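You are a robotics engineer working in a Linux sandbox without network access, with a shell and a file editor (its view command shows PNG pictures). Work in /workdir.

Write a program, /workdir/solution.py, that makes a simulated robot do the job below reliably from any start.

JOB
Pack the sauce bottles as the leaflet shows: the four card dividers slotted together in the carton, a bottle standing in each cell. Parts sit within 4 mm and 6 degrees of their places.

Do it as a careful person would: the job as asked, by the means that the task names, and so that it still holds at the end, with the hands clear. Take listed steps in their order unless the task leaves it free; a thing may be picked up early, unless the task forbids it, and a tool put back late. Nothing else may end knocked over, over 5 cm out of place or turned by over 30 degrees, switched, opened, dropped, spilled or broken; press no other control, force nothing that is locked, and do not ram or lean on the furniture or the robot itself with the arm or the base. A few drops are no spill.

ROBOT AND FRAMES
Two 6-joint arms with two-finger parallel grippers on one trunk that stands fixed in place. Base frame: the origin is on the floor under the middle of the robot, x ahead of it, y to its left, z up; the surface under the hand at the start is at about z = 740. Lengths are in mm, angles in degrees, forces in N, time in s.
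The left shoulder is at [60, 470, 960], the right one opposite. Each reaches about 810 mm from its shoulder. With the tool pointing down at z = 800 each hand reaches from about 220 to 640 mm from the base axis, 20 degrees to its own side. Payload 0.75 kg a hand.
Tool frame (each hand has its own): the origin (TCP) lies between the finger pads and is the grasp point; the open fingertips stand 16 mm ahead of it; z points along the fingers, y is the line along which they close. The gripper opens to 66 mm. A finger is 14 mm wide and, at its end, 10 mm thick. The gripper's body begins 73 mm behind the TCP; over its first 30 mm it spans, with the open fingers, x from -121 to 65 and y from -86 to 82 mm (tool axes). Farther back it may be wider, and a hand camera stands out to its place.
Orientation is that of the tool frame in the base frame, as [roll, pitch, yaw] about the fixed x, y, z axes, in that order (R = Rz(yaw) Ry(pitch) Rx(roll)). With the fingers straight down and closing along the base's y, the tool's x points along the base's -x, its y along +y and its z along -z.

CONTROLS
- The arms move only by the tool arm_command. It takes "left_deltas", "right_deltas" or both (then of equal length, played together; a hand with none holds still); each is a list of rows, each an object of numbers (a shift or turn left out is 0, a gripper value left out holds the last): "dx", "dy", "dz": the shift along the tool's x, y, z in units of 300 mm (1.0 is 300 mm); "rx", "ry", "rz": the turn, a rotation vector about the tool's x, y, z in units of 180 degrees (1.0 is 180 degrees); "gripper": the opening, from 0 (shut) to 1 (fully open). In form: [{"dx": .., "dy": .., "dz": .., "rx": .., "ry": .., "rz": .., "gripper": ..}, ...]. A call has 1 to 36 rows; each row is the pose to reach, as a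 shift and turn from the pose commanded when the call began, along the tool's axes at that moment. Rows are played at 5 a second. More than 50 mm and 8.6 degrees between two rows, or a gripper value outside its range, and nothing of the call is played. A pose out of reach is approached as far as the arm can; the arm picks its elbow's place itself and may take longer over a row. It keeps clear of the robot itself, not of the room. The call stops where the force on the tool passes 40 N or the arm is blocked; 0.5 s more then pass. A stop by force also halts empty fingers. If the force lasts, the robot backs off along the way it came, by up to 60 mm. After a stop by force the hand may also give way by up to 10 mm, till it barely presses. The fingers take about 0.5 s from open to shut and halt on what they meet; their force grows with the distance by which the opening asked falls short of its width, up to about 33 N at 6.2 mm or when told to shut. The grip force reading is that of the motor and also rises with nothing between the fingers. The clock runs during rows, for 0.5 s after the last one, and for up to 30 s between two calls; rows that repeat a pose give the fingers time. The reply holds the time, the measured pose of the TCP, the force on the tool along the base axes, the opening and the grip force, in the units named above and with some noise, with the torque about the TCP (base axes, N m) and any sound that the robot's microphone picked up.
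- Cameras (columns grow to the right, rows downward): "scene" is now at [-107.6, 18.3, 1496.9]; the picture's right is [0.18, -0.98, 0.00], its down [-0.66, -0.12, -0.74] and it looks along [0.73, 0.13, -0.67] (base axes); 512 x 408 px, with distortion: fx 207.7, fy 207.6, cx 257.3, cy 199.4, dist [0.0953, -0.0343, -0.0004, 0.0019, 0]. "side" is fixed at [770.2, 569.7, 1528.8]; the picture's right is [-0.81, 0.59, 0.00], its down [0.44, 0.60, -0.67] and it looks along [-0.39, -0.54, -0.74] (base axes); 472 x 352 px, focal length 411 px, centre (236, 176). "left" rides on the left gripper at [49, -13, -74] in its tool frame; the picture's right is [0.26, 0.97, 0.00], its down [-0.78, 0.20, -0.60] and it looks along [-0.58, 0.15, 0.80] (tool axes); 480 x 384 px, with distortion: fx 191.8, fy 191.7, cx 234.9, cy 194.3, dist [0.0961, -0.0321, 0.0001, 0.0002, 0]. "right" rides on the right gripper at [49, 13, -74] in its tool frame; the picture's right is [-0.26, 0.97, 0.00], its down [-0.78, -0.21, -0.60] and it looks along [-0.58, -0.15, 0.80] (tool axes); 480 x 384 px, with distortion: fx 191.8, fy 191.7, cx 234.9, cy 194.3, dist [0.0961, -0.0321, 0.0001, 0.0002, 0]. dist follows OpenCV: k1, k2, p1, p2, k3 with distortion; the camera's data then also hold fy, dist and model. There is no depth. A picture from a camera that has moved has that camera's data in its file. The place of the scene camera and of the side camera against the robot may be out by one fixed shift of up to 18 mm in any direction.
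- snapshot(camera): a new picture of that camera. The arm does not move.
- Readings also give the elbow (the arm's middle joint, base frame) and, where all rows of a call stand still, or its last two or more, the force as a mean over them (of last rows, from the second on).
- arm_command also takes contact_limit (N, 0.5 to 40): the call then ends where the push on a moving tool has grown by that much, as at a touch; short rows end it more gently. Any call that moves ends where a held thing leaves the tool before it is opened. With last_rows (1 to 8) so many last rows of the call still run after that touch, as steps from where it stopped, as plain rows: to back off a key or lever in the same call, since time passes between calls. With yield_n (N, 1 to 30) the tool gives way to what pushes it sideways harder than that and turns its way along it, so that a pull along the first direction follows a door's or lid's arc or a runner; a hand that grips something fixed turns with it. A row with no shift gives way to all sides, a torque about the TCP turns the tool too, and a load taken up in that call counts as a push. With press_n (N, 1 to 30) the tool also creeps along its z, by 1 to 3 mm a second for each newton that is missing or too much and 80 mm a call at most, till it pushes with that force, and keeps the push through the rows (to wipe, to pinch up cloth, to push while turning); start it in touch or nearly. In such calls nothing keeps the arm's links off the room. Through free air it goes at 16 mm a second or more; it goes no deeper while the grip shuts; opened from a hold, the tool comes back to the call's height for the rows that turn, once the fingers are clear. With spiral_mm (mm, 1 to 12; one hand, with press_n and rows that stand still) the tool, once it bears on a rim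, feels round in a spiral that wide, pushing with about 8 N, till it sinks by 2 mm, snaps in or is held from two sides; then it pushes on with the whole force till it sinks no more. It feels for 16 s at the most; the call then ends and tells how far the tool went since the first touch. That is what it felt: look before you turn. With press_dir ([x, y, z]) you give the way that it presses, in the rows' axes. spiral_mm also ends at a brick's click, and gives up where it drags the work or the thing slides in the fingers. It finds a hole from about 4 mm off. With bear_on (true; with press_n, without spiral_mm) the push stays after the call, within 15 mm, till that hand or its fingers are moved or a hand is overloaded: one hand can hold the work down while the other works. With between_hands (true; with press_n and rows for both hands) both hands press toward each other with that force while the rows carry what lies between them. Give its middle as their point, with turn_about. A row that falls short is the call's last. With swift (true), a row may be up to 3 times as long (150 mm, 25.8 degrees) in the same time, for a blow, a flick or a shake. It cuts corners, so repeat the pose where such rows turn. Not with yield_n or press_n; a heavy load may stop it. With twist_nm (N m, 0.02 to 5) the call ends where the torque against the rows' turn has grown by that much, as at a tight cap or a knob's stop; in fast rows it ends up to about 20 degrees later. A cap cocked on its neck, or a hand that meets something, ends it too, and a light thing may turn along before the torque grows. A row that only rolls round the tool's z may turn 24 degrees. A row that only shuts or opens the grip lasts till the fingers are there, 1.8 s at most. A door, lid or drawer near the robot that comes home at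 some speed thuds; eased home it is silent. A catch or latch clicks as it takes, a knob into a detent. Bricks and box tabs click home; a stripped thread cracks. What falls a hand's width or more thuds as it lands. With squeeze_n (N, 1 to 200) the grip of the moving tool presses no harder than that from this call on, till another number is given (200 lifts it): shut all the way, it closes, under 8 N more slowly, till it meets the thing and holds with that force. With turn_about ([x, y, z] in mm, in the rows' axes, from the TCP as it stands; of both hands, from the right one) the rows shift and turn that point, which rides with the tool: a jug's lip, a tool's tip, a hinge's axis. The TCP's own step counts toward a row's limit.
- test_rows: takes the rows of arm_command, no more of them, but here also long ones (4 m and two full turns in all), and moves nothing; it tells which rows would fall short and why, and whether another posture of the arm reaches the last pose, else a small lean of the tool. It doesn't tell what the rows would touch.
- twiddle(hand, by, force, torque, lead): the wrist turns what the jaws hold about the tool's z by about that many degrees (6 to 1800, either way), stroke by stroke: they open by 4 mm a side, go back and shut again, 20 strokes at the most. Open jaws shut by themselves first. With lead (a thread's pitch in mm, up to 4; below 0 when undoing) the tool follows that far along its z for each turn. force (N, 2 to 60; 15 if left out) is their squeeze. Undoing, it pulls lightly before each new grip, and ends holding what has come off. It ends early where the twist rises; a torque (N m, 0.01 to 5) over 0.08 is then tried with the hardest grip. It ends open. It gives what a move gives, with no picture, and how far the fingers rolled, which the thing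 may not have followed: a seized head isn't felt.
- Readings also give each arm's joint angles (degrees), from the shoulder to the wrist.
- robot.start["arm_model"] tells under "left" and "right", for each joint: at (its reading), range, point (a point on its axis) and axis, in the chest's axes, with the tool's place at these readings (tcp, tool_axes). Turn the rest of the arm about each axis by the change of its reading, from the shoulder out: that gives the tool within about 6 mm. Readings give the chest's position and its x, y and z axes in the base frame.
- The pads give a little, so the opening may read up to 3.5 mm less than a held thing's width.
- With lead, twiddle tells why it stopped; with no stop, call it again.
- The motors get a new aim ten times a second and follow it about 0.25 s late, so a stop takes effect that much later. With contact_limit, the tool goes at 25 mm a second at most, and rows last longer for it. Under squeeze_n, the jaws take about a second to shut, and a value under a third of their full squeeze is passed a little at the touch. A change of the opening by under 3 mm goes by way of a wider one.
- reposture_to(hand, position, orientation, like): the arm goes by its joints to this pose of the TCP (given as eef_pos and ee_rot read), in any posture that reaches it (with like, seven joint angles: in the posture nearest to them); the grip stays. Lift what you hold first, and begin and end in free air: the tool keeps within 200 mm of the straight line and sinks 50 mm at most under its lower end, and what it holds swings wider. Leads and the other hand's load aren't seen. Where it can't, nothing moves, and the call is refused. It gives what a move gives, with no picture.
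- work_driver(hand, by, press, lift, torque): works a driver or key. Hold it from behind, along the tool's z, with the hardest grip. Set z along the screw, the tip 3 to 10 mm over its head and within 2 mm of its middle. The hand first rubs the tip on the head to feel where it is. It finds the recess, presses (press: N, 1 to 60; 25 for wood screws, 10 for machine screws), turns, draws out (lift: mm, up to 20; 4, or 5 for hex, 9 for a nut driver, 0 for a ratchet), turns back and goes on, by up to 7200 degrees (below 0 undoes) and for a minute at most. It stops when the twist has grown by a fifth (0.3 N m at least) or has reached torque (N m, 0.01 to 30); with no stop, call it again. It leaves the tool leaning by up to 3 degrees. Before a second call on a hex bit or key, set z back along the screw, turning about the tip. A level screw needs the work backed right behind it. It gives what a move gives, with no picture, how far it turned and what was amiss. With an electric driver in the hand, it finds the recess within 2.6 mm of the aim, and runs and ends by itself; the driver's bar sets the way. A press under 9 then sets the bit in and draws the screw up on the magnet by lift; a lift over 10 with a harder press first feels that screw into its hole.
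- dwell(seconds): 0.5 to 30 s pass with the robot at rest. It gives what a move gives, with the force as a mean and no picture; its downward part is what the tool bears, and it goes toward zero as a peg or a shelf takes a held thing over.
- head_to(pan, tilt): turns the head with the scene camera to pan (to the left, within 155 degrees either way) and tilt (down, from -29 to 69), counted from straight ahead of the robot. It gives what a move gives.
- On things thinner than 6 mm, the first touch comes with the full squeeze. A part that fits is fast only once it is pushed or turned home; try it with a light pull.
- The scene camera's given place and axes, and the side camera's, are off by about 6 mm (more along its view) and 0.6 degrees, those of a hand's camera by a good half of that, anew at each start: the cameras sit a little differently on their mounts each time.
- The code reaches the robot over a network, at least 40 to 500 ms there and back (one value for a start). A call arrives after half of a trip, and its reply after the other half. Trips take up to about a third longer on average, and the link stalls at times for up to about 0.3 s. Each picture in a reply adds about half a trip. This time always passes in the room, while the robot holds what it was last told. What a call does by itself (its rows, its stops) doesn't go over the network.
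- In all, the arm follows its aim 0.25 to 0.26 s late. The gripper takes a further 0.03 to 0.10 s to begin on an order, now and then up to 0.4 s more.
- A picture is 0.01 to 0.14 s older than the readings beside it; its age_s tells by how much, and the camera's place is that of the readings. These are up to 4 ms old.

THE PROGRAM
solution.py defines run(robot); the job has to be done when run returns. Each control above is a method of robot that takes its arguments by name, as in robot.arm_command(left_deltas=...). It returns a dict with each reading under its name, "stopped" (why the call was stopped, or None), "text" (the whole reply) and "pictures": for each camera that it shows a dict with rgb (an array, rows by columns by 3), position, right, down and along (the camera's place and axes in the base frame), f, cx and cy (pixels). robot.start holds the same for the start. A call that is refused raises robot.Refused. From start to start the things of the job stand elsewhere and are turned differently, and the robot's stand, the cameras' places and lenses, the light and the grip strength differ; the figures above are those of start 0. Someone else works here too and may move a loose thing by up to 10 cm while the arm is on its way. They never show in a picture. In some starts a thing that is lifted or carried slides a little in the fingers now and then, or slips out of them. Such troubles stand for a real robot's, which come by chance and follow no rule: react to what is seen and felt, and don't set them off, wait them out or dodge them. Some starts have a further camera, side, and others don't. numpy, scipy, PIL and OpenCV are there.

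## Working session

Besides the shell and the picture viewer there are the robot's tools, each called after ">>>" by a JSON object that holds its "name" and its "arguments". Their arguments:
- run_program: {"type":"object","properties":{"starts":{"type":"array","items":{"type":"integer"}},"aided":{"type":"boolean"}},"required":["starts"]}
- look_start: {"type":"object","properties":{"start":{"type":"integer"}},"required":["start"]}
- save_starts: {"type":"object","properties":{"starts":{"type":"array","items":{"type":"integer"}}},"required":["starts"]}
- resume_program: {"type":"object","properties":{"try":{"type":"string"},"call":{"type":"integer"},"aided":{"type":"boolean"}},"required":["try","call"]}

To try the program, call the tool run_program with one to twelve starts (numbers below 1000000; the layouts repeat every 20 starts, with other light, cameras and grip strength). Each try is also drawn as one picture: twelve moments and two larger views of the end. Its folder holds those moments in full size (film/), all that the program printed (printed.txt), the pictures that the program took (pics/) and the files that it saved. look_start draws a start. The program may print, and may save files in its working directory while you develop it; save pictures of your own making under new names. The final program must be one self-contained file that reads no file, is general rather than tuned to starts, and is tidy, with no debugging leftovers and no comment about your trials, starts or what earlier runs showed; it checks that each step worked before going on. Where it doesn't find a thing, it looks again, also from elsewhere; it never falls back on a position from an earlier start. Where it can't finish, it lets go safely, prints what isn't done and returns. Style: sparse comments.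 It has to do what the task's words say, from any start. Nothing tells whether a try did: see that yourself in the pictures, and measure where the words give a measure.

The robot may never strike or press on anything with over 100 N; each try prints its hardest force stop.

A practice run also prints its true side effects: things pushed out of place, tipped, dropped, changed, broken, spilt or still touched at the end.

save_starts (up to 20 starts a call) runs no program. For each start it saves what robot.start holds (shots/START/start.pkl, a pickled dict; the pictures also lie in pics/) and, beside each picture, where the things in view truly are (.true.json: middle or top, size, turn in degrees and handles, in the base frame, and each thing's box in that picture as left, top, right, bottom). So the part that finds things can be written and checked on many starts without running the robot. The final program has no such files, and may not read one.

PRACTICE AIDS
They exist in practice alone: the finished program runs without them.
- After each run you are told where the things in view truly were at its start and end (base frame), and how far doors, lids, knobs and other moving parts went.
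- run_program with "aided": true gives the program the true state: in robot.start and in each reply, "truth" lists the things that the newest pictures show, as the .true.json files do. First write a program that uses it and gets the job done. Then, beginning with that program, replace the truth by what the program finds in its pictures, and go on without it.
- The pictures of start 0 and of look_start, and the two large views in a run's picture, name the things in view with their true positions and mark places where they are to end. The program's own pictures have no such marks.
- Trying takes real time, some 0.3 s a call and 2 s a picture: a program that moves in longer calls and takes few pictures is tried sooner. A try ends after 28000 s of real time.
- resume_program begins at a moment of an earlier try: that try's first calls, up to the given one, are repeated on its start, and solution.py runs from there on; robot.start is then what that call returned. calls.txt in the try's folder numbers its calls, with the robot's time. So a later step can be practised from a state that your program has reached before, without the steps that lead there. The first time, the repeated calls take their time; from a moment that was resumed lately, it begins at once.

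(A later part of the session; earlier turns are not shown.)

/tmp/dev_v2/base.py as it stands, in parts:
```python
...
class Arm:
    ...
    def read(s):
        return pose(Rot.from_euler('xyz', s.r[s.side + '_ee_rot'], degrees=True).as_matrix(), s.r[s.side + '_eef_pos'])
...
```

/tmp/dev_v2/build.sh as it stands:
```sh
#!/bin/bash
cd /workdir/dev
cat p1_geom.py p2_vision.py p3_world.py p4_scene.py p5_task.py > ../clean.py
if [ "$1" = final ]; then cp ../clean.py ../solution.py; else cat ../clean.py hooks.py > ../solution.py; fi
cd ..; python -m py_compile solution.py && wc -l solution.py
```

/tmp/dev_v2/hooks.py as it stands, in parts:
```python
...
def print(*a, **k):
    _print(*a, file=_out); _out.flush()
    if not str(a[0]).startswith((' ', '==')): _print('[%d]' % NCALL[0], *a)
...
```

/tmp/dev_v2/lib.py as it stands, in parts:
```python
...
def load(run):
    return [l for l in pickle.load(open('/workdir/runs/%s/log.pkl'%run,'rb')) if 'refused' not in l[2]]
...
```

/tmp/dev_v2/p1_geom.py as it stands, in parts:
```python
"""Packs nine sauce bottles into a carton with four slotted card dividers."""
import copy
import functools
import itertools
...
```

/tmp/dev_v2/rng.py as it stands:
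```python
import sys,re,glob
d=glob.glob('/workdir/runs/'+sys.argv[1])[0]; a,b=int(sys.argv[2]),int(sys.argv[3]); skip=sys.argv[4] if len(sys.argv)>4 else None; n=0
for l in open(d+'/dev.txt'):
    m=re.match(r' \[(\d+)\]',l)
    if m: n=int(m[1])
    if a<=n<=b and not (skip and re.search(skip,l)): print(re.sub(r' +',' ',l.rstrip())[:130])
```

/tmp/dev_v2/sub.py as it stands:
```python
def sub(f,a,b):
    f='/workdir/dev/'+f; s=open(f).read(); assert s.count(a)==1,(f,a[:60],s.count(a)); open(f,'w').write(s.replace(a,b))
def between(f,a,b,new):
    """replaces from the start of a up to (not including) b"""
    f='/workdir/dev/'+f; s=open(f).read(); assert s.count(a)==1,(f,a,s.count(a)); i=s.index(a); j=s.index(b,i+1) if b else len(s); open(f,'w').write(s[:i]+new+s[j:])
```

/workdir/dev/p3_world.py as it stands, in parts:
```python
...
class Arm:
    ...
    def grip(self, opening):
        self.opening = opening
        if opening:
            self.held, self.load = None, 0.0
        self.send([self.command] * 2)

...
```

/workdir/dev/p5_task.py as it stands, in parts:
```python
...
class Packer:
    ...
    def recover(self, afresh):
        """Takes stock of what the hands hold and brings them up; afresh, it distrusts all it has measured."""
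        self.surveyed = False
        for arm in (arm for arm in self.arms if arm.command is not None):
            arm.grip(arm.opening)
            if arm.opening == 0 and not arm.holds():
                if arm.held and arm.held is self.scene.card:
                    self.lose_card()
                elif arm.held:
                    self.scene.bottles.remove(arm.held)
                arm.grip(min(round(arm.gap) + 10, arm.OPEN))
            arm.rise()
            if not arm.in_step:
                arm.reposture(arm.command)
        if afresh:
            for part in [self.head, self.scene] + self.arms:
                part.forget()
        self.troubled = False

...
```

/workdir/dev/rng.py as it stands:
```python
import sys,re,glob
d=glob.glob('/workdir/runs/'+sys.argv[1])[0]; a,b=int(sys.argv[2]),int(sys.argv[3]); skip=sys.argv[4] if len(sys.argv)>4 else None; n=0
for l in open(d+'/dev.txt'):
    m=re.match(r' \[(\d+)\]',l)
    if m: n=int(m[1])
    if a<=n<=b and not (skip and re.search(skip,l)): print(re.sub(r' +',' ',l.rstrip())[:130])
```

>>> {"name": "save_starts", "arguments": {"starts": [100,101,102,103,104,105,106,107,108,109,110,111,112,113,114,115,116,117,118,119]}}

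```text
shots/100: start.pkl, 
shots/101: start.pkl, 
shots/102: start.pkl, pics/000_scene.true.json, pics/000_right.true.json, pics/000_left.true.json, pics/000_side.true.json
shots/103: start.pkl, pics/000_scene.true.json, pics/000_right.true.json, pics/000_left.true.json, pics/000_side.true.json
shots/104: start.pkl, 
shots/105: start.pkl, 
shots/106: start.pkl, pics/000_scene.true.json, pics/000_right.true.json, pics/000_left.true.json, pics/000_side.true.json
shots/107: start.pkl, pics/000_scene.true.json, pics/000_right.true.json, pics/000_left.true.json, pics/000_side.true.json
shots/108: start.pkl, pics/000_scene.true.json, pics/000_right.true.json, pics/000_left.true.json, pics/000_side.true.json
shots/109: start.pkl, pics/000_scene.true.json, pics/000_right.true.json, pics/000_left.true.json, pics/000_side.true.json
shots/110: start.pkl, 
shots/111: start.pkl, pics/000_scene.true.json, pics/000_right.true.json, pics/000_left.true.json, pics/000_side.true.json
shots/112: start.pkl, pics/000_scene.true.json, pics/000_right.true.json, pics/000_left.true.json, pics/000_side.true.json
shots/113: start.pkl, pics/000_scene.true.json, pics/000_right.true.json, pics/000_left.true.json, pics/000_side.true.json
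shots/114: start.pkl, pics/000_scene.true.json, pics/000_right.true.json, pics/000_left.true.json, pics/000_side.true.json
shots/115: start.pkl, 
shots/116: start.pkl, pics/000_scene.true.json, pics/000_right.true.json, pics/000_left.true.json, pics/000_side.true.json
shots/117: start.pkl, 
shots/118: start.pkl, pics/000_scene.true.json, pics/000_right.true.json, pics/000_left.true.json, pics/000_side.true.json
shots/119: start.pkl, pics/000_scene.true.json, pics/000_right.true.json, pics/000_left.true.json, pics/000_side.true.json
```

>>> {"name": "run_program", "arguments": {"starts": [20], "aided": true}}

```text
start 20: the program ran to its end; ended at 526 s after 357 calls; force stops 0; side effects: none; picture: runs/015_start20/film.png
truly, at the start (base frame, mm): 
truly, at the end (base frame, mm): bottle carton middle [459.0, 103.0, 792.0], turned -167.0 degrees; card divider middle [481.0, 108.0, 784.0], turned -77.0 degrees; card divider middle [436.0, 98.0, 784.0], turned -77.0 degrees; card divider middle [453.0, 126.0, 784.0], turned 13.0 degrees; card divider middle [464.0, 80.0, 784.0], turned 13.0 degrees; sauce bottle middle [494.0, 159.0, 792.0], turned -29.0 degrees; sauce bottle middle [459.0, 103.0, 792.0], turned 61.0 degrees; sauce bottle middle [503.0, 114.0, 792.0], turned 115.0 degrees; sauce bottle middle [403.0, 138.0, 792.0], turned 165.0 degrees; sauce bottle middle [414.0, 93.0, 792.0], turned 78.0 degrees; sauce bottle middle [423.0, 47.0, 792.0], turned 27.0 degrees; sauce bottle middle [448.0, 148.0, 792.0], turned 93.0 degrees; sauce bottle middle [469.0, 60.0, 792.0], turned -115.0 degrees; sauce bottle middle [514.0, 69.0, 792.0], turned -175.0 degrees; lock lead middle [368.0, 494.0, 743.0]; divider holder middle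 [471.0, 331.0, 755.0], turned -114.0 degrees
[134] Trouble: the bottle has slipped out of the fingers.
[135] Trouble: the left arm stopped: the held thing left the tool.
[356] Done: four dividers and nine bottles are in the carton.
```

```bash
cd /workdir && python dev/an.py '015*'; python dev/rng.py 015_start20 5 8 bottle; python dev/rng.py 015_start20 133 150 '^     '; cat > dev/cams.py <<'E'
import pickle,glob,sys,numpy as np,cv2
for s in map(int,sys.argv[1:]):
    st=pickle.load(open('/workdir/shots/%d/start.pkl'%s,'rb')); out=[]
    for c in ('scene','left','right'):
        g=st['pictures'][c]['rgb'].astype(np.float32); y=g.mean(2)
        hp=np.abs(y-cv2.GaussianBlur(y,(0,0),1)); 
        out.append('%s sat%.2f p90 %3d noise %.1f sharp %.2f'%(c[0],(g.min(2)>245).mean(),np.percentile(y,90),np.median(hp),np.percentile(hp,99.5)/np.percentile(y,90)))
    print(s,' | '.join(out))
E
python dev/cams.py $(seq 100 119)
```

```text
015_start20 calls 358 | cards 4 [1.0, 0.6] bottles 9 [1.9, 1.7, 1.0] tilt 0.0 | "Trouble: the bottle has slipped out of the fingers."@134; "Trouble: the left arm stopped: the held thing left the tool."@134; set_down@267; "Done: four dividers and nine bottles are in the carton."@356
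 [5] l go [448. 337. 933.] miss [-1.4 -0.5 -1.9] 0.1deg gap 66.1 F [-7. 1. -0.]
 mount left 1 [0.41 1.06 0.51 0.01 0.05 0.19]
 [6] view left
 rack [437. 325. 740.] sc 0.72 n 724 d [-11.6 40.6 3.9 2. -1.9 1.4]
 slots [0, 1]
 carton [456. 109. 740.] sc 0.91 n 324 d [-0.7 -1.7 -0.4 0.1 -0. -0.9]
== take_card [] t=16
 [7] l go [405. 360. 877.] miss [ 4.1 0.8 -0.5] 0.4deg gap 28.1 F [ 8. -2. -2.]
 mount left 2 [0.38 1.14 0.48 0.09 0.08 0.19]
 [8] view left
 rack [467. 333. 740.] sc 0.83 n 589 d [-0.6 -0.2 0.4 -0. -0.2 0.1]
 [133] l grip 0 gap 21.0
 [134] l go [320. 181. 778.] miss [-0.9 -0.8 1.9] 0.3deg gap 0.0 F [ 0. -0. -4.]
Trouble: the bottle has slipped out of the fingers.
== recover [False] t=200
 STOP 135 stopped in row 1 (left hand): the held thing left the tool; the commanded pose is now the measured one
Trouble: the left arm stopped: the held thing left the tool.
== recover [False] t=200
 [136] l grip 0 gap 0.0
 [137] l grip 10 gap 10.2
 [138] l go [319. 179. 876.] miss [-1.3 1.6 -1.9] 0.5deg gap 10.2 F [ 1. -0. -4.]
 [140] r grip 66.0 gap 66.2
== survey [] t=206
 [141] l go [ 280. 380. 1082.] miss [ 0.1 -1.2 -0.7] 0.2deg gap 10.2 F [-0. -2. -4.]
 [143] view scene
== take_bottle ['left', array([309., 22., 740.]), 16] t=210
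 [144] l go [309. 22. 891.] miss [-2.3 -1.1 -0.1] 0.1deg gap 42.2 F [-4. 7. 0.]
 [145] view left
 [146] l go [309. 21. 859.] miss [-0.1 0.4 -0.5] 0.4deg gap 42.2 F [ 1. -1. 3.]
 [147] view left
 [148] l go [309. 21. 831.] miss [-0. 1.2 0.3] 0.3deg gap 42.2 F [ 1. -1. 3.]
 [149] l go [309. 21. 831.] miss [-0.4 1.7 -0.9] 0.3deg gap 42.2 F [-3. 8. 1.]
 [150] l go [309. 21. 831.] miss [-0.4 1.5 -0.8] 0.3deg gap 42.2 F [-5. 7. 1.]
100 s sat0.00 p90 156 noise 0.6 sharp 0.20 | l sat0.00 p90 157 noise 0.6 sharp 0.16 | r sat0.00 p90 134 noise 0.5 sharp 0.15
101 s sat0.00 p90 117 noise 0.6 sharp 0.17 | l sat0.00 p90 131 noise 0.6 sharp 0.17 | r sat0.00 p90 131 noise 0.6 sharp 0.20
102 s sat0.00 p90 134 noise 0.5 sharp 0.13 | l sat0.00 p90 103 noise 0.6 sharp 0.17 | r sat0.00 p90 136 noise 0.5 sharp 0.13
103 s sat0.00 p90 167 noise 0.6 sharp 0.12 | l sat0.00 p90 129 noise 0.6 sharp 0.18 | r sat0.00 p90 126 noise 0.5 sharp 0.15
104 s sat0.00 p90 180 noise 0.5 sharp 0.11 | l sat0.00 p90 151 noise 0.6 sharp 0.17 | r sat0.00 p90 150 noise 0.5 sharp 0.08
105 s sat0.00 p90 132 noise 0.6 sharp 0.23 | l sat0.00 p90 124 noise 0.6 sharp 0.10 | r sat0.00 p90 112 noise 0.5 sharp 0.16
106 s sat0.00 p90 130 noise 0.5 sharp 0.22 | l sat0.00 p90 113 noise 0.6 sharp 0.18 | r sat0.00 p90 129 noise 0.5 sharp 0.11
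107 s sat0.00 p90 162 noise 0.5 sharp 0.13 | l sat0.00 p90 169 noise 0.7 sharp 0.18 | r sat0.00 p90 161 noise 0.6 sharp 0.13
108 s sat0.00 p90 141 noise 0.6 sharp 0.22 | l sat0.00 p90 117 noise 0.6 sharp 0.16 | r sat0.00 p90 131 noise 0.6 sharp 0.16
109 s sat0.00 p90 129 noise 0.5 sharp 0.19 | l sat0.00 p90 136 noise 0.6 sharp 0.15 | r sat0.00 p90 123 noise 0.5 sharp 0.12
110 s sat0.00 p90 130 noise 0.5 sharp 0.16 | l sat0.00 p90 139 noise 0.7 sharp 0.19 | r sat0.00 p90 138 noise 0.6 sharp 0.16
111 s sat0.00 p90 124 noise 0.5 sharp 0.18 | l sat0.00 p90 121 noise 0.6 sharp 0.19 | r sat0.00 p90 156 noise 0.6 sharp 0.16
112 s sat0.00 p90 145 noise 0.6 sharp 0.13 | l sat0.00 p90 102 noise 0.6 sharp 0.14 | r sat0.00 p90 118 noise 0.5 sharp 0.14
113 s sat0.00 p90 124 noise 0.6 sharp 0.20 | l sat0.00 p90 126 noise 0.6 sharp 0.24 | r sat0.00 p90 120 noise 0.5 sharp 0.19
114 s sat0.00 p90 151 noise 0.6 sharp 0.20 | l sat0.00 p90 161 noise 0.7 sharp 0.17 | r sat0.00 p90 133 noise 0.5 sharp 0.09
115 s sat0.00 p90 134 noise 0.5 sharp 0.14 | l sat0.00 p90 129 noise 0.6 sharp 0.15 | r sat0.00 p90 137 noise 0.5 sharp 0.18
116 s sat0.00 p90 114 noise 0.5 sharp 0.14 | l sat0.00 p90 104 noise 0.6 sharp 0.24 | r sat0.00 p90 106 noise 0.5 sharp 0.16
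117 s sat0.00 p90 136 noise 0.6 sharp 0.23 | l sat0.00 p90 125 noise 0.6 sharp 0.15 | r sat0.00 p90 120 noise 0.5 sharp 0.09
118 s sat0.00 p90 130 noise 0.5 sharp 0.21 | l sat0.00 p90 105 noise 0.5 sharp 0.09 | r sat0.00 p90 130 noise 0.6 sharp 0.17
119 s sat0.00 p90 134 noise 0.5 sharp 0.17 | l sat0.00 p90 116 noise 0.6 sharp 0.17 | r sat0.00 p90 110 noise 0.5 sharp 0.08
```

>>> {"name": "save_starts", "arguments": {"starts": [120,121,124,125,130,135,137,140,141,144,145,150,155,157,160,161,164,165,170,175]}}

```text
shots/120: start.pkl, 
shots/121: start.pkl, 
shots/124: start.pkl, 
shots/125: start.pkl, 
shots/130: start.pkl, 
shots/135: start.pkl, 
shots/137: start.pkl, 
shots/140: start.pkl, 
shots/141: start.pkl, 
shots/144: start.pkl, 
shots/145: start.pkl, 
shots/150: start.pkl, 
shots/155: start.pkl, 
shots/157: start.pkl, 
shots/160: start.pkl, 
shots/161: start.pkl, 
shots/164: start.pkl, 
shots/165: start.pkl, 
shots/170: start.pkl, 
shots/175: start.pkl, 
```

>>> {"name": "save_starts", "arguments": {"starts": [177,180,181,184,185,190,195,197,200,201,204,205,210,215,217,220,221,224,225,230]}}

```text
shots/177: start.pkl, 
shots/180: start.pkl, 
shots/181: start.pkl, 
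shots/184: start.pkl, 
shots/185: start.pkl, 
shots/190: start.pkl, 
shots/195: start.pkl, 
shots/197: start.pkl, 
shots/200: start.pkl, 
shots/201: start.pkl, 
shots/204: start.pkl, 
shots/205: start.pkl, 
shots/210: start.pkl, 
shots/215: start.pkl, 
shots/217: start.pkl, 
shots/220: start.pkl, 
shots/221: start.pkl, 
shots/224: start.pkl, 
shots/225: start.pkl, 
shots/230: start.pkl, 
```

>>> {"name": "save_starts", "arguments": {"starts": [235,237,240,241,244,245,250,255,257,260,261,264,265,270,275,277,280,281,284,285]}}

```text
shots/235: start.pkl, 
shots/237: start.pkl, 
shots/240: start.pkl, 
shots/241: start.pkl, 
shots/244: start.pkl, 
shots/245: start.pkl, 
shots/250: start.pkl, 
shots/255: start.pkl, 
shots/257: start.pkl, 
shots/260: start.pkl, 
shots/261: start.pkl, 
shots/264: start.pkl, 
shots/265: start.pkl, 
shots/270: start.pkl, 
shots/275: start.pkl, 
shots/277: start.pkl, 
shots/280: start.pkl, 
shots/281: start.pkl, 
shots/284: start.pkl, 
shots/285: start.pkl, 
```

>>> {"name": "save_starts", "arguments": {"starts": [290,295,297,300,301,304,305,310,315,317,320,321,324,325,330,335,337,76,96,136]}}

```text
shots/290: start.pkl, 
shots/295: start.pkl, 
shots/297: start.pkl, 
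shots/300: start.pkl, 
shots/301: start.pkl, 
shots/304: start.pkl, 
shots/305: start.pkl, 
shots/310: start.pkl, 
shots/315: start.pkl, 
shots/317: start.pkl, 
shots/320: start.pkl, 
shots/321: start.pkl, 
shots/324: start.pkl, 
shots/325: start.pkl, 
shots/330: start.pkl, 
shots/335: start.pkl, 
shots/337: start.pkl, 
shots/76: start.pkl, pics/000_scene.true.json, pics/000_right.true.json, pics/000_left.true.json, pics/000_side.true.json
shots/96: start.pkl, pics/000_scene.true.json, pics/000_right.true.json, pics/000_left.true.json, pics/000_side.true.json
shots/136: start.pkl, pics/000_scene.true.json, pics/000_right.true.json, pics/000_left.true.json, pics/000_side.true.json
```

```bash
cd /workdir; python dev/cams.py $(ls shots | sort -n) > /tmp/cams.txt; python - <<'E'
import re,numpy as np
rows=[l for l in open('/tmp/cams.txt')]
v=np.array([[float(x) for x in re.findall(r'[\d.]+',l)] for l in rows]); v=np.delete(v,[2,7,12],1)
np.set_printoptions(precision=2,suppress=True,linewidth=160)
print(len(v)); print(np.percentile(v[:,1:],[0,3,50,97,100],axis=0))
med=np.median(v,0)
for l,r in zip(rows,v):
    if r[[1,5,9]].max()>0.02 or r[[2,6,10]].min()<85 or r[[4,8,12]].min()<0.07 or r[[3,7,11]].max()>1: print(l.strip())
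E
```

```text
120
[[  0.    77.     0.5    0.11   0.    89.     0.5    0.08   0.    82.     0.5    0.08]
 [  0.   114.     0.5    0.11   0.   103.57   0.6    0.09   0.   107.14   0.5    0.08]
 [  0.   137.     0.6    0.17   0.   129.     0.6    0.17   0.   128.     0.5    0.15]
 [  0.   165.29   0.64   0.26   0.   162.29   0.7    0.27   0.   157.72   0.6    0.25]
 [  0.18 254.     1.2    0.29   0.   181.     0.8    0.31   0.   176.     0.7    0.26]]
155 s sat0.18 p90 254 noise 1.2 sharp 0.25 | l sat0.00 p90 143 noise 0.6 sharp 0.16 | r sat0.00 p90 131 noise 0.5 sharp 0.14
204 s sat0.00 p90  77 noise 0.5 sharp 0.15 | l sat0.00 p90 132 noise 0.6 sharp 0.19 | r sat0.00 p90 115 noise 0.5 sharp 0.14
317 s sat0.00 p90 134 noise 0.5 sharp 0.15 | l sat0.00 p90 132 noise 0.6 sharp 0.15 | r sat0.00 p90  82 noise 0.5 sharp 0.16
```

```bash
cd /workdir && cat > dev/sheet.py <<'E'
import pickle,sys,numpy as np,cv2
cam,cols,sc=sys.argv[1],int(sys.argv[2]),float(sys.argv[3]); ims=[]
for s in sys.argv[4:]:
    g=pickle.load(open('/workdir/shots/%s/start.pkl'%s,'rb'))['pictures'][cam]['rgb'][...,::-1]
    g=cv2.resize(g,None,fx=sc,fy=sc,interpolation=cv2.INTER_AREA); cv2.putText(g,s,(2,12),0,.45,(0,255,255),1); ims.append(g)
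while len(ims)%cols: ims.append(0*ims[0])
cv2.imwrite('/workdir/pics/v.png',np.vstack([np.hstack(ims[i:i+cols]) for i in range(0,len(ims),cols)]))
E
python dev/sheet.py scene 12 0.3 $(ls shots | sort -n)
```

```text
(no output)
```

View /workdir/pics/v.png

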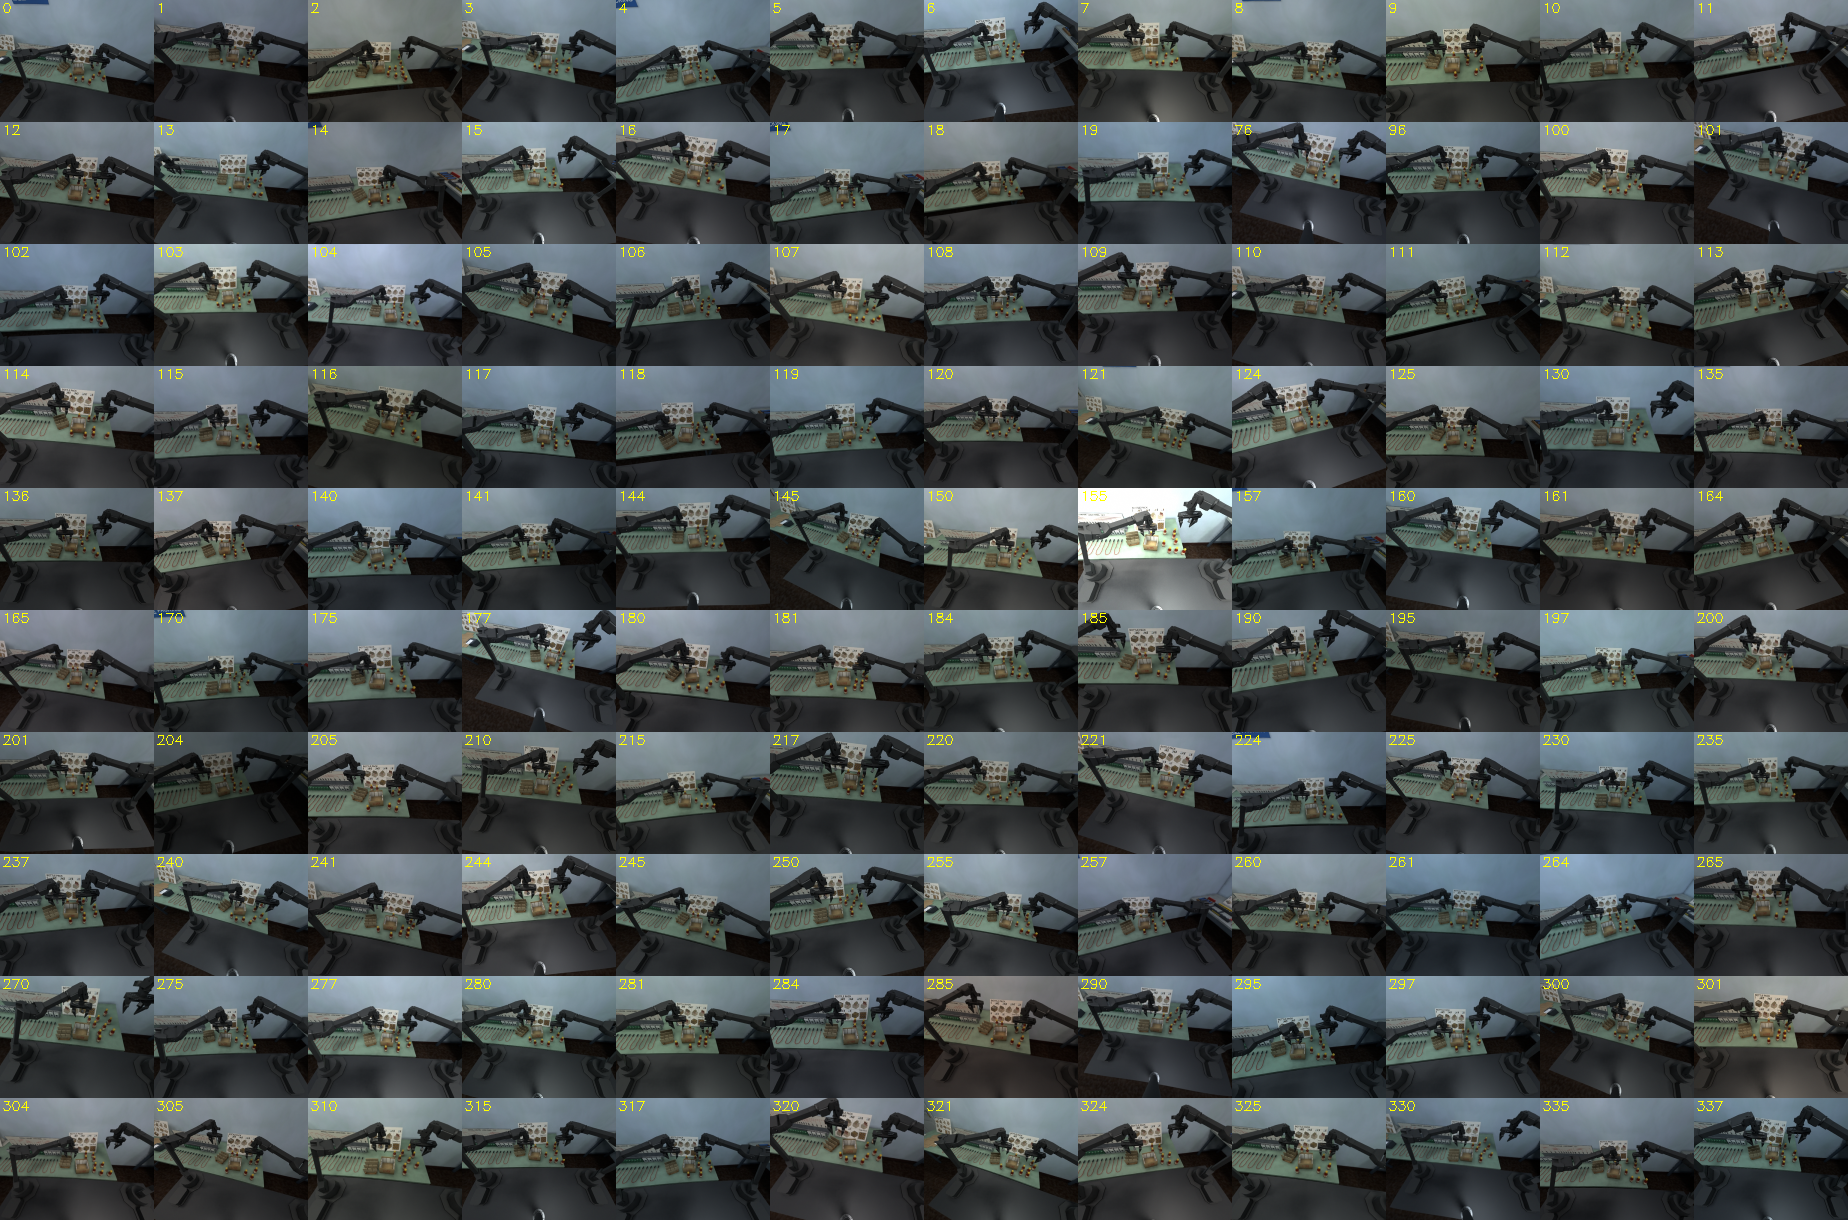

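```bash
cd /workdir && python - <<'E'
exec(open('/workdir/dev/sub.py').read())
sub('p5_task.py','''            arm.grip(arm.opening)
            if arm.opening''','''            with contextlib.suppress(Trouble):
                arm.grip(arm.opening)
            if arm.opening''')
sub('p1_geom.py','import copy\n','import contextlib\nimport copy\n')
E
dev/build.sh
```

```text
1653 solution.py
```

>>> {"name": "run_program", "arguments": {"starts": [155,204,317,8168,9189,10210,11231,12252,13273,14294,15318,16339], "aided": true}}

```text
start 155: the program ran to its end; ended at 536 s after 319 calls; force stops 0; side effects: none; picture: runs/020_start155/film.png
truly, at the start (base frame, mm): 
truly, at the end (base frame, mm): bottle carton middle [405.0, 48.0, 792.0], turned -98.0 degrees; card divider middle [428.0, 45.0, 784.0], turned -98.0 degrees; card divider middle [383.0, 51.0, 784.0], turned -98.0 degrees; card divider middle [408.0, 71.0, 784.0], turned -8.0 degrees; card divider middle [403.0, 25.0, 784.0], turned -8.0 degrees; sauce bottle middle [457.0, 87.0, 792.0], turned -136.0 degrees; sauce bottle middle [412.0, 94.0, 792.0], turned -61.0 degrees; sauce bottle middle [451.0, 41.0, 792.0], turned -175.0 degrees; sauce bottle middle [355.0, 8.0, 792.0], turned 158.0 degrees; sauce bottle middle [446.0, -4.0, 792.0], turned -70.0 degrees; sauce bottle middle [361.0, 53.0, 792.0], turned 15.0 degrees; sauce bottle middle [366.0, 99.0, 792.0], turned -147.0 degrees; sauce bottle middle [400.0, 2.0, 792.0], turned 109.0 degrees; sauce bottle middle [405.0, 47.0, 792.0], turned -76.0 degrees; lock lead middle [368.0, 444.0, 743.0]; lock lead middle [368.0, 540.0, 743.0]
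[318] Done: four dividers and nine bottles are in the carton.

start 204: the program ran to its end; ended at 425 s after 310 calls; force stops 0; side effects: none; picture: runs/020_start204/film.png
truly, at the start (base frame, mm): 
truly, at the end (base frame, mm): bottle carton middle [369.0, -31.0, 792.0], turned -83.0 degrees; card divider middle [392.0, -28.0, 784.0], turned -83.0 degrees; card divider middle [347.0, -34.0, 784.0], turned -82.0 degrees; card divider middle [367.0, -8.0, 784.0], turned 7.0 degrees; card divider middle [372.0, -54.0, 784.0], turned 7.0 degrees; sauce bottle middle [361.0, 16.0, 792.0], turned -86.0 degrees; sauce bottle middle [331.0, -81.0, 792.0], turned 42.0 degrees; sauce bottle middle [368.0, -30.0, 792.0], turned -59.0 degrees; sauce bottle middle [317.0, 9.0, 792.0], turned 126.0 degrees; sauce bottle middle [421.0, -70.0, 792.0], turned 139.0 degrees; sauce bottle middle [375.0, -76.0, 792.0], turned 37.0 degrees; sauce bottle middle [414.0, -25.0, 792.0], turned -150.0 degrees; sauce bottle middle [323.0, -37.0, 792.0], turned -62.0 degrees; sauce bottle middle [408.0, 22.0, 792.0], turned -103.0 degrees; lock lead middle [368.0, 344.0, 743.0]; lock lead middle [368.0, 440.0, 743.0]
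[309] Done: four dividers and nine bottles are in the carton.

start 317: the program ran to its end; ended at 492 s after 332 calls; force stops 0; side effects: none; picture: runs/020_start317/film.png
truly, at the start (base frame, mm): 
truly, at the end (base frame, mm): bottle carton middle [431.0, -1.0, 792.0], turned -93.0 degrees; card divider middle [454.0, -3.0, 784.0], turned -93.0 degrees; card divider middle [407.0, 0.0, 784.0], turned -93.0 degrees; card divider middle [432.0, 22.0, 784.0], turned -3.0 degrees; card divider middle [429.0, -25.0, 784.0], turned -4.0 degrees; sauce bottle middle [386.0, 0.0, 792.0], turned 171.0 degrees; sauce bottle middle [389.0, 46.0, 792.0], turned -65.0 degrees; sauce bottle middle [431.0, -1.0, 792.0], turned 72.0 degrees; sauce bottle middle [428.0, -48.0, 792.0], turned -139.0 degrees; sauce bottle middle [435.0, 43.0, 792.0], turned -89.0 degrees; sauce bottle middle [384.0, -45.0, 792.0], turned -139.0 degrees; sauce bottle middle [475.0, -50.0, 792.0], turned -90.0 degrees; sauce bottle middle [480.0, 40.0, 792.0], turned -13.0 degrees; sauce bottle middle [476.0, -5.0, 792.0], turned -173.0 degrees; lock lead middle [368.0, 444.0, 743.0]; lock lead middle [368.0, 540.0, 743.0]
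[331] Done: four dividers and nine bottles are in the carton.

start 8168: the program ran to its end; ended at 599 s after 348 calls; force stops 0; side effects: none; picture: runs/020_start8168/film.png
truly, at the start (base frame, mm): bottle carton middle [477.0, 13.0, 792.0], turned 89.0 degrees; card divider middle [287.0, 209.0, 786.0], turned -84.0 degrees; card divider middle [331.0, 214.0, 786.0], turned -84.0 degrees; card divider middle [376.0, 219.0, 786.0], turned -84.0 degrees; card divider middle [421.0, 224.0, 786.0], turned -84.0 degrees; sauce bottle middle [440.0, -124.0, 788.0], turned 161.0 degrees; sauce bottle middle [340.0, -197.0, 788.0], turned -172.0 degrees; sauce bottle middle [349.0, -45.0, 788.0], turned -2.0 degrees; sauce bottle middle [639.0, -312.0, 788.0], turned -93.0 degrees; sauce bottle middle [299.0, 23.0, 788.0], turned 165.0 degrees; sauce bottle middle [559.0, -144.0, 788.0], turned 149.0 degrees; sauce bottle middle [542.0, -235.0, 788.0], turned -6.0 degrees; sauce bottle middle [367.0, -290.0, 788.0], turned 143.0 degrees; sauce bottle middle [290.0, -103.0, 788.0], turned -105.0 degrees; divider holder middle [354.0, 216.0, 755.0], turned -84.0 degrees; lock lead middle [368.0, 394.0, 743.0]
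truly, at the end (base frame, mm): bottle carton middle [475.0, 9.0, 792.0], turned 90.0 degrees; card divider middle [498.0, 9.0, 784.0], turned -90.0 degrees; card divider middle [452.0, 9.0, 784.0], turned -90.0 degrees; card divider middle [475.0, 32.0, 784.0], turned 0.0 degrees; card divider middle [475.0, -14.0, 784.0], turned 0.0 degrees; sauce bottle middle [474.0, -36.0, 792.0], turned -175.0 degrees; sauce bottle middle [475.0, 9.0, 792.0], turned -168.0 degrees; sauce bottle middle [521.0, 55.0, 792.0], turned -21.0 degrees; sauce bottle middle [428.0, 10.0, 792.0], turned -96.0 degrees; sauce bottle middle [475.0, 55.0, 792.0], turned 162.0 degrees; sauce bottle middle [429.0, -36.0, 792.0], turned -135.0 degrees; sauce bottle middle [428.0, 55.0, 792.0], turned 23.0 degrees; sauce bottle middle [520.0, -37.0, 792.0], turned 176.0 degrees; sauce bottle middle [521.0, 9.0, 792.0], turned -118.0 degrees; lock lead middle [368.0, 394.0, 743.0]; lock lead middle [368.0, 490.0, 743.0]
[347] Done: four dividers and nine bottles are in the carton.

start 9189: the program ran to its end; ended at 454 s after 311 calls; force stops 0; side effects: none; picture: runs/020_start9189/film.png
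truly, at the start (base frame, mm): bottle carton middle [412.0, 97.0, 792.0], turned -92.0 degrees; card divider middle [422.0, 336.0, 786.0], turned -99.0 degrees; card divider middle [467.0, 329.0, 786.0], turned -99.0 degrees; card divider middle [511.0, 322.0, 786.0], turned -99.0 degrees; card divider middle [556.0, 315.0, 786.0], turned -99.0 degrees; sauce bottle middle [587.0, -191.0, 788.0], turned -98.0 degrees; sauce bottle middle [364.0, -212.0, 788.0], turned 147.0 degrees; sauce bottle middle [487.0, -237.0, 788.0], turned 22.0 degrees; sauce bottle middle [313.0, -149.0, 788.0], turned -92.0 degrees; sauce bottle middle [286.0, 61.0, 788.0], turned 68.0 degrees; sauce bottle middle [445.0, -72.0, 788.0], turned -167.0 degrees; sauce bottle middle [576.0, -61.0, 788.0], turned -16.0 degrees; sauce bottle middle [511.0, -81.0, 788.0], turned -136.0 degrees; sauce bottle middle [567.0, 90.0, 788.0], turned 121.0 degrees; divider holder middle [489.0, 325.0, 755.0], turned -99.0 degrees; leaflet middle [742.0, 0.0, 873.0], turned -88.0 degrees
truly, at the end (base frame, mm): bottle carton middle [415.0, 102.0, 792.0], turned -92.0 degrees; card divider middle [438.0, 101.0, 784.0], turned -92.0 degrees; card divider middle [392.0, 102.0, 784.0], turned -92.0 degrees; card divider middle [415.0, 125.0, 784.0], turned -2.0 degrees; card divider middle [414.0, 79.0, 784.0], turned -2.0 degrees; sauce bottle middle [368.0, 56.0, 792.0], turned -46.0 degrees; sauce bottle middle [414.0, 55.0, 792.0], turned -178.0 degrees; sauce bottle middle [370.0, 102.0, 792.0], turned 75.0 degrees; sauce bottle middle [414.0, 148.0, 792.0], turned -106.0 degrees; sauce bottle middle [463.0, 147.0, 792.0], turned 129.0 degrees; sauce bottle middle [416.0, 101.0, 792.0], turned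 -159.0 degrees; sauce bottle middle [372.0, 149.0, 792.0], turned 7.0 degrees; sauce bottle middle [462.0, 53.0, 792.0], turned -103.0 degrees; sauce bottle middle [461.0, 102.0, 792.0], turned 116.0 degrees; lock lead middle [368.0, 494.0, 743.0]; divider holder middle [484.0, 326.0, 755.0], turned -99.0 degrees
[310] Done: four dividers and nine bottles are in the carton.

start 10210: the program ran to its end; ended at 879 s after 561 calls; force stops 0; side effects: none; picture: runs/020_start10210/film.png
truly, at the start (base frame, mm): 
truly, at the end (base frame, mm): bottle carton middle [319.0, -73.0, 792.0], turned 106.0 degrees; card divider middle [340.0, -67.0, 784.0], turned -75.0 degrees; card divider middle [296.0, -80.0, 784.0], turned -74.0 degrees; card divider middle [312.0, -51.0, 784.0], turned 16.0 degrees; card divider middle [325.0, -96.0, 784.0], turned 16.0 degrees; sauce bottle middle [329.0, -120.0, 792.0], turned -4.0 degrees; sauce bottle middle [372.0, -106.0, 792.0], turned 78.0 degrees; sauce bottle middle [274.0, -87.0, 792.0], turned -82.0 degrees; sauce bottle middle [306.0, -30.0, 792.0], turned -140.0 degrees; sauce bottle middle [365.0, -61.0, 792.0], turned 49.0 degrees; sauce bottle middle [287.0, -131.0, 792.0], turned -112.0 degrees; sauce bottle middle [318.0, -73.0, 792.0], turned 106.0 degrees; sauce bottle middle [262.0, -40.0, 792.0], turned 84.0 degrees; sauce bottle middle [351.0, -17.0, 792.0], turned -60.0 degrees; lock lead middle [368.0, 394.0, 743.0]; lock lead middle [368.0, 490.0, 743.0]
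[242] Trouble: the bottle has slipped out of the fingers.
[285] Trouble: the carton isn't where it was.
[327] Trouble: the carton isn't where it was.
[334] Trouble: the bottle isn't where it was.
[560] Done: four dividers and nine bottles are in the carton.

start 11231: the program ran to its end; ended at 20 s after 7 calls; force stops 0; side effects: none; picture: runs/020_start11231/film.png
truly, at the start (base frame, mm): bottle carton middle [504.0, -94.0, 792.0], turned -90.0 degrees; card divider middle [442.0, 148.0, 786.0], turned -103.0 degrees; card divider middle [485.0, 139.0, 786.0], turned -103.0 degrees; card divider middle [529.0, 129.0, 786.0], turned -103.0 degrees; card divider middle [573.0, 119.0, 786.0], turned -103.0 degrees; sauce bottle middle [344.0, 61.0, 788.0], turned -167.0 degrees; sauce bottle middle [356.0, -63.0, 788.0], turned -35.0 degrees; sauce bottle middle [427.0, -341.0, 788.0], turned -159.0 degrees; sauce bottle middle [504.0, -384.0, 788.0], turned 17.0 degrees; sauce bottle middle [619.0, -337.0, 788.0], turned 155.0 degrees; sauce bottle middle [343.0, -173.0, 788.0], turned -35.0 degrees; sauce bottle middle [522.0, -249.0, 788.0], turned -45.0 degrees; sauce bottle middle [342.0, -275.0, 788.0], turned 6.0 degrees; sauce bottle middle [627.0, -141.0, 788.0], turned 80.0 degrees; divider holder middle [507.0, 134.0, 755.0], turned -103.0 degrees; lock lead middle [418.0, 344.0, 743.0]
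truly, at the end (base frame, mm): bottle carton middle [504.0, -94.0, 792.0], turned -90.0 degrees; card divider middle [442.0, 148.0, 786.0], turned -103.0 degrees; card divider middle [485.0, 139.0, 786.0], turned -103.0 degrees; card divider middle [529.0, 129.0, 786.0], turned -103.0 degrees; card divider middle [573.0, 119.0, 786.0], turned -103.0 degrees; sauce bottle middle [344.0, 61.0, 788.0], turned -167.0 degrees; sauce bottle middle [356.0, -63.0, 788.0], turned -35.0 degrees; sauce bottle middle [427.0, -341.0, 788.0], turned -159.0 degrees; sauce bottle middle [504.0, -384.0, 788.0], turned 17.0 degrees; sauce bottle middle [619.0, -337.0, 788.0], turned 155.0 degrees; sauce bottle middle [343.0, -173.0, 788.0], turned -35.0 degrees; sauce bottle middle [522.0, -249.0, 788.0], turned -45.0 degrees; sauce bottle middle [342.0, -275.0, 788.0], turned 6.0 degrees; sauce bottle middle [627.0, -141.0, 788.0], turned 80.0 degrees; lock lead middle [418.0, 344.0, 743.0]; lock lead middle [418.0, 440.0, 743.0]
[6] Giving up: the carton can't be brought within reach.
[6] Not done: 4 of the 4 dividers and 9 of the 9 bottles are not in their places.

start 12252: the program ran to its end; ended at 566 s after 342 calls; force stops 0; side effects: none; picture: runs/020_start12252/film.png
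truly, at the start (base frame, mm): bottle carton middle [364.0, 95.0, 792.0], turned -89.0 degrees; card divider middle [446.0, 322.0, 786.0], turned -113.0 degrees; card divider middle [487.0, 304.0, 786.0], turned -113.0 degrees; card divider middle [529.0, 286.0, 786.0], turned -113.0 degrees; card divider middle [570.0, 269.0, 786.0], turned -113.0 degrees; sauce bottle middle [499.0, -150.0, 788.0], turned -69.0 degrees; sauce bottle middle [301.0, -248.0, 788.0], turned -71.0 degrees; sauce bottle middle [404.0, -65.0, 788.0], turned 88.0 degrees; sauce bottle middle [522.0, 84.0, 788.0], turned 141.0 degrees; sauce bottle middle [430.0, -168.0, 788.0], turned -110.0 degrees; sauce bottle middle [294.0, -83.0, 788.0], turned -129.0 degrees; sauce bottle middle [490.0, -9.0, 788.0], turned -26.0 degrees; sauce bottle middle [338.0, -151.0, 788.0], turned 30.0 degrees; sauce bottle middle [589.0, 10.0, 788.0], turned 163.0 degrees; divider holder middle [508.0, 295.0, 755.0], turned -113.0 degrees; leaflet middle [752.0, 70.0, 873.0], turned -87.0 degrees
truly, at the end (base frame, mm): bottle carton middle [369.0, 97.0, 792.0], turned -88.0 degrees; card divider middle [393.0, 98.0, 784.0], turned -88.0 degrees; card divider middle [347.0, 96.0, 784.0], turned -88.0 degrees; card divider middle [368.0, 120.0, 784.0], turned 3.0 degrees; card divider middle [371.0, 74.0, 784.0], turned 3.0 degrees; sauce bottle middle [326.0, 49.0, 792.0], turned -2.0 degrees; sauce bottle middle [370.0, 96.0, 792.0], turned -52.0 degrees; sauce bottle middle [322.0, 141.0, 792.0], turned 55.0 degrees; sauce bottle middle [416.0, 98.0, 792.0], turned 135.0 degrees; sauce bottle middle [323.0, 96.0, 792.0], turned -144.0 degrees; sauce bottle middle [413.0, 146.0, 792.0], turned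 -124.0 degrees; sauce bottle middle [367.0, 143.0, 792.0], turned -44.0 degrees; sauce bottle middle [371.0, 50.0, 792.0], turned 60.0 degrees; sauce bottle middle [416.0, 54.0, 792.0], turned 154.0 degrees; lock lead middle [368.0, 494.0, 743.0]; barrel plug middle [484.0, 471.0, 746.0], turned -90.0 degrees
[341] Done: four dividers and nine bottles are in the carton.

start 13273: the program ran to its end; ended at 613 s after 327 calls; force stops 0; side effects: none; picture: runs/020_start13273/film.png
truly, at the start (base frame, mm): bottle carton middle [435.0, -25.0, 792.0], turned -90.0 degrees; card divider middle [425.0, 230.0, 786.0], turned -89.0 degrees; card divider middle [470.0, 230.0, 786.0], turned -89.0 degrees; card divider middle [515.0, 231.0, 786.0], turned -89.0 degrees; card divider middle [560.0, 232.0, 786.0], turned -89.0 degrees; sauce bottle middle [275.0, -217.0, 788.0], turned 75.0 degrees; sauce bottle middle [563.0, 30.0, 788.0], turned 174.0 degrees; sauce bottle middle [387.0, -159.0, 788.0], turned -137.0 degrees; sauce bottle middle [309.0, 89.0, 788.0], turned -107.0 degrees; sauce bottle middle [511.0, -154.0, 788.0], turned -114.0 degrees; sauce bottle middle [500.0, -255.0, 788.0], turned 162.0 degrees; sauce bottle middle [533.0, -334.0, 788.0], turned -139.0 degrees; sauce bottle middle [422.0, -310.0, 788.0], turned -3.0 degrees; sauce bottle middle [280.0, -290.0, 788.0], turned -77.0 degrees; divider holder middle [493.0, 231.0, 755.0], turned -89.0 degrees; lock lead middle [368.0, 394.0, 743.0]
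truly, at the end (base frame, mm): bottle carton middle [421.0, 6.0, 792.0], turned -90.0 degrees; card divider middle [443.0, 6.0, 784.0], turned -90.0 degrees; card divider middle [397.0, 6.0, 784.0], turned -90.0 degrees; card divider middle [420.0, 29.0, 784.0], turned 0.0 degrees; card divider middle [421.0, -18.0, 784.0], turned 0.0 degrees; sauce bottle middle [468.0, -42.0, 792.0], turned 92.0 degrees; sauce bottle middle [466.0, 51.0, 792.0], turned -134.0 degrees; sauce bottle middle [421.0, 6.0, 792.0], turned -133.0 degrees; sauce bottle middle [421.0, -41.0, 792.0], turned -63.0 degrees; sauce bottle middle [373.0, 5.0, 792.0], turned -53.0 degrees; sauce bottle middle [375.0, 52.0, 792.0], turned 175.0 degrees; sauce bottle middle [375.0, -40.0, 792.0], turned -61.0 degrees; sauce bottle middle [420.0, 51.0, 792.0], turned 28.0 degrees; sauce bottle middle [467.0, 5.0, 792.0], turned -66.0 degrees; lock lead middle [368.0, 394.0, 743.0]; lock lead middle [368.0, 490.0, 743.0]
[326] Done: four dividers and nine bottles are in the carton.

start 14294: the program ran to its end; ended at 452 s after 315 calls; force stops 0; side effects: none; picture: runs/020_start14294/film.png
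truly, at the start (base frame, mm): bottle carton middle [437.0, 49.0, 792.0], turned -90.0 degrees; card divider middle [426.0, 227.0, 786.0], turned -59.0 degrees; card divider middle [464.0, 250.0, 786.0], turned -59.0 degrees; card divider middle [503.0, 273.0, 786.0], turned -59.0 degrees; card divider middle [541.0, 296.0, 786.0], turned -59.0 degrees; sauce bottle middle [310.0, -33.0, 788.0], turned -128.0 degrees; sauce bottle middle [326.0, -116.0, 788.0], turned -173.0 degrees; sauce bottle middle [391.0, -122.0, 788.0], turned -178.0 degrees; sauce bottle middle [321.0, 113.0, 788.0], turned -87.0 degrees; sauce bottle middle [578.0, -239.0, 788.0], turned -164.0 degrees; sauce bottle middle [329.0, -255.0, 788.0], turned 68.0 degrees; sauce bottle middle [557.0, -71.0, 788.0], turned 87.0 degrees; sauce bottle middle [579.0, 52.0, 788.0], turned 82.0 degrees; sauce bottle middle [561.0, -137.0, 788.0], turned 161.0 degrees; divider holder middle [483.0, 261.0, 755.0], turned -59.0 degrees; barrel plug middle [484.0, 421.0, 746.0], turned -90.0 degrees
truly, at the end (base frame, mm): bottle carton middle [437.0, 51.0, 792.0], turned -89.0 degrees; card divider middle [460.0, 52.0, 784.0], turned -89.0 degrees; card divider middle [414.0, 52.0, 784.0], turned -89.0 degrees; card divider middle [437.0, 74.0, 784.0], turned 1.0 degrees; card divider middle [437.0, 28.0, 784.0], turned 1.0 degrees; sauce bottle middle [483.0, 52.0, 792.0], turned -108.0 degrees; sauce bottle middle [438.0, 98.0, 792.0], turned -171.0 degrees; sauce bottle middle [438.0, 4.0, 792.0], turned -153.0 degrees; sauce bottle middle [482.0, 98.0, 792.0], turned -114.0 degrees; sauce bottle middle [390.0, 51.0, 792.0], turned -131.0 degrees; sauce bottle middle [483.0, 5.0, 792.0],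 turned 78.0 degrees; sauce bottle middle [391.0, 96.0, 792.0], turned 128.0 degrees; sauce bottle middle [436.0, 51.0, 792.0], turned 74.0 degrees; sauce bottle middle [392.0, 3.0, 792.0], turned -138.0 degrees; lock lead middle [368.0, 444.0, 743.0]; lock lead middle [368.0, 540.0, 743.0]
[314] Done: four dividers and nine bottles are in the carton.

start 15318: the program ran to its end; ended at 524 s after 337 calls; force stops 0; side effects: none; picture: runs/020_start15318/film.png
truly, at the start (base frame, mm): bottle carton middle [463.0, -8.0, 792.0], turned -13.0 degrees; card divider middle [364.0, 167.0, 786.0], turned -57.0 degrees; card divider middle [402.0, 191.0, 786.0], turned -57.0 degrees; card divider middle [440.0, 215.0, 786.0], turned -57.0 degrees; card divider middle [477.0, 240.0, 786.0], turned -57.0 degrees; sauce bottle middle [404.0, -301.0, 788.0], turned -9.0 degrees; sauce bottle middle [621.0, -173.0, 788.0], turned -121.0 degrees; sauce bottle middle [338.0, -341.0, 788.0], turned 141.0 degrees; sauce bottle middle [526.0, -266.0, 788.0], turned -180.0 degrees; sauce bottle middle [435.0, -157.0, 788.0], turned -133.0 degrees; sauce bottle middle [603.0, -262.0, 788.0], turned -3.0 degrees; sauce bottle middle [347.0, -187.0, 788.0], turned 12.0 degrees; sauce bottle middle [526.0, -143.0, 788.0], turned -112.0 degrees; sauce bottle middle [633.0, -101.0, 788.0], turned 95.0 degrees; divider holder middle [421.0, 203.0, 755.0], turned -57.0 degrees
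truly, at the end (base frame, mm): bottle carton middle [389.0, -25.0, 792.0], turned -12.0 degrees; card divider middle [411.0, -31.0, 784.0], turned -102.0 degrees; card divider middle [366.0, -21.0, 784.0], turned -102.0 degrees; card divider middle [394.0, -3.0, 784.0], turned -12.0 degrees; card divider middle [384.0, -48.0, 784.0], turned -12.0 degrees; sauce bottle middle [425.0, -80.0, 792.0], turned 12.0 degrees; sauce bottle middle [335.0, -61.0, 792.0], turned -54.0 degrees; sauce bottle middle [442.0, 9.0, 792.0], turned 148.0 degrees; sauce bottle middle [388.0, -25.0, 792.0], turned -170.0 degrees; sauce bottle middle [399.0, 20.0, 792.0], turned -137.0 degrees; sauce bottle middle [354.0, 28.0, 792.0], turned 95.0 degrees; sauce bottle middle [433.0, -35.0, 792.0], turned -3.0 degrees; sauce bottle middle [380.0, -70.0, 792.0], turned -96.0 degrees; sauce bottle middle [345.0, -16.0, 792.0], turned 160.0 degrees; lock lead middle [418.0, 394.0, 743.0]; lock lead middle [418.0, 490.0, 743.0]
[336] Done: four dividers and nine bottles are in the carton.

start 16339: the program ran to its end; ended at 618 s after 382 calls; force stops 0; side effects: none; picture: runs/020_start16339/film.png
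truly, at the start (base frame, mm): bottle carton middle [436.0, -56.0, 792.0], turned -83.0 degrees; card divider middle [283.0, 138.0, 786.0], turned -90.0 degrees; card divider middle [328.0, 138.0, 786.0], turned -90.0 degrees; card divider middle [373.0, 137.0, 786.0], turned -90.0 degrees; card divider middle [418.0, 137.0, 786.0], turned -90.0 degrees; sauce bottle middle [579.0, -176.0, 788.0], turned 110.0 degrees; sauce bottle middle [314.0, -346.0, 788.0], turned 79.0 degrees; sauce bottle middle [307.0, 26.0, 788.0], turned -169.0 degrees; sauce bottle middle [351.0, -197.0, 788.0], turned 94.0 degrees; sauce bottle middle [583.0, -108.0, 788.0], turned 140.0 degrees; sauce bottle middle [466.0, -323.0, 788.0], turned -147.0 degrees; sauce bottle middle [293.0, -60.0, 788.0], turned 41.0 degrees; sauce bottle middle [484.0, -243.0, 788.0], turned -71.0 degrees; sauce bottle middle [581.0, -386.0, 788.0], turned -128.0 degrees; divider holder middle [351.0, 137.0, 755.0], turned -90.0 degrees; lock lead middle [368.0, 344.0, 743.0]
truly, at the end (base frame, mm): bottle carton middle [375.0, -39.0, 792.0], turned -100.0 degrees; card divider middle [397.0, -43.0, 784.0], turned -100.0 degrees; card divider middle [352.0, -35.0, 784.0], turned -100.0 degrees; card divider middle [379.0, -16.0, 784.0], turned -10.0 degrees; card divider middle [371.0, -62.0, 784.0], turned -10.0 degrees; sauce bottle middle [366.0, -85.0, 792.0], turned 131.0 degrees; sauce bottle middle [410.0, -93.0, 792.0], turned 117.0 degrees; sauce bottle middle [419.0, -47.0, 792.0], turned 157.0 degrees; sauce bottle middle [382.0, 7.0, 792.0], turned 87.0 degrees; sauce bottle middle [321.0, -76.0, 792.0], turned -158.0 degrees; sauce bottle middle [329.0, -30.0, 792.0], turned -53.0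 degrees; sauce bottle middle [428.0, -2.0, 792.0], turned 6.0 degrees; sauce bottle middle [374.0, -39.0, 792.0], turned -66.0 degrees; sauce bottle middle [339.0, 15.0, 792.0], turned -17.0 degrees; lock lead middle [368.0, 344.0, 743.0]; lock lead middle [368.0, 440.0, 743.0]
[266] Trouble: the right arm stopped: the held thing left the tool.
[381] Done: four dividers and nine bottles are in the carton.
```

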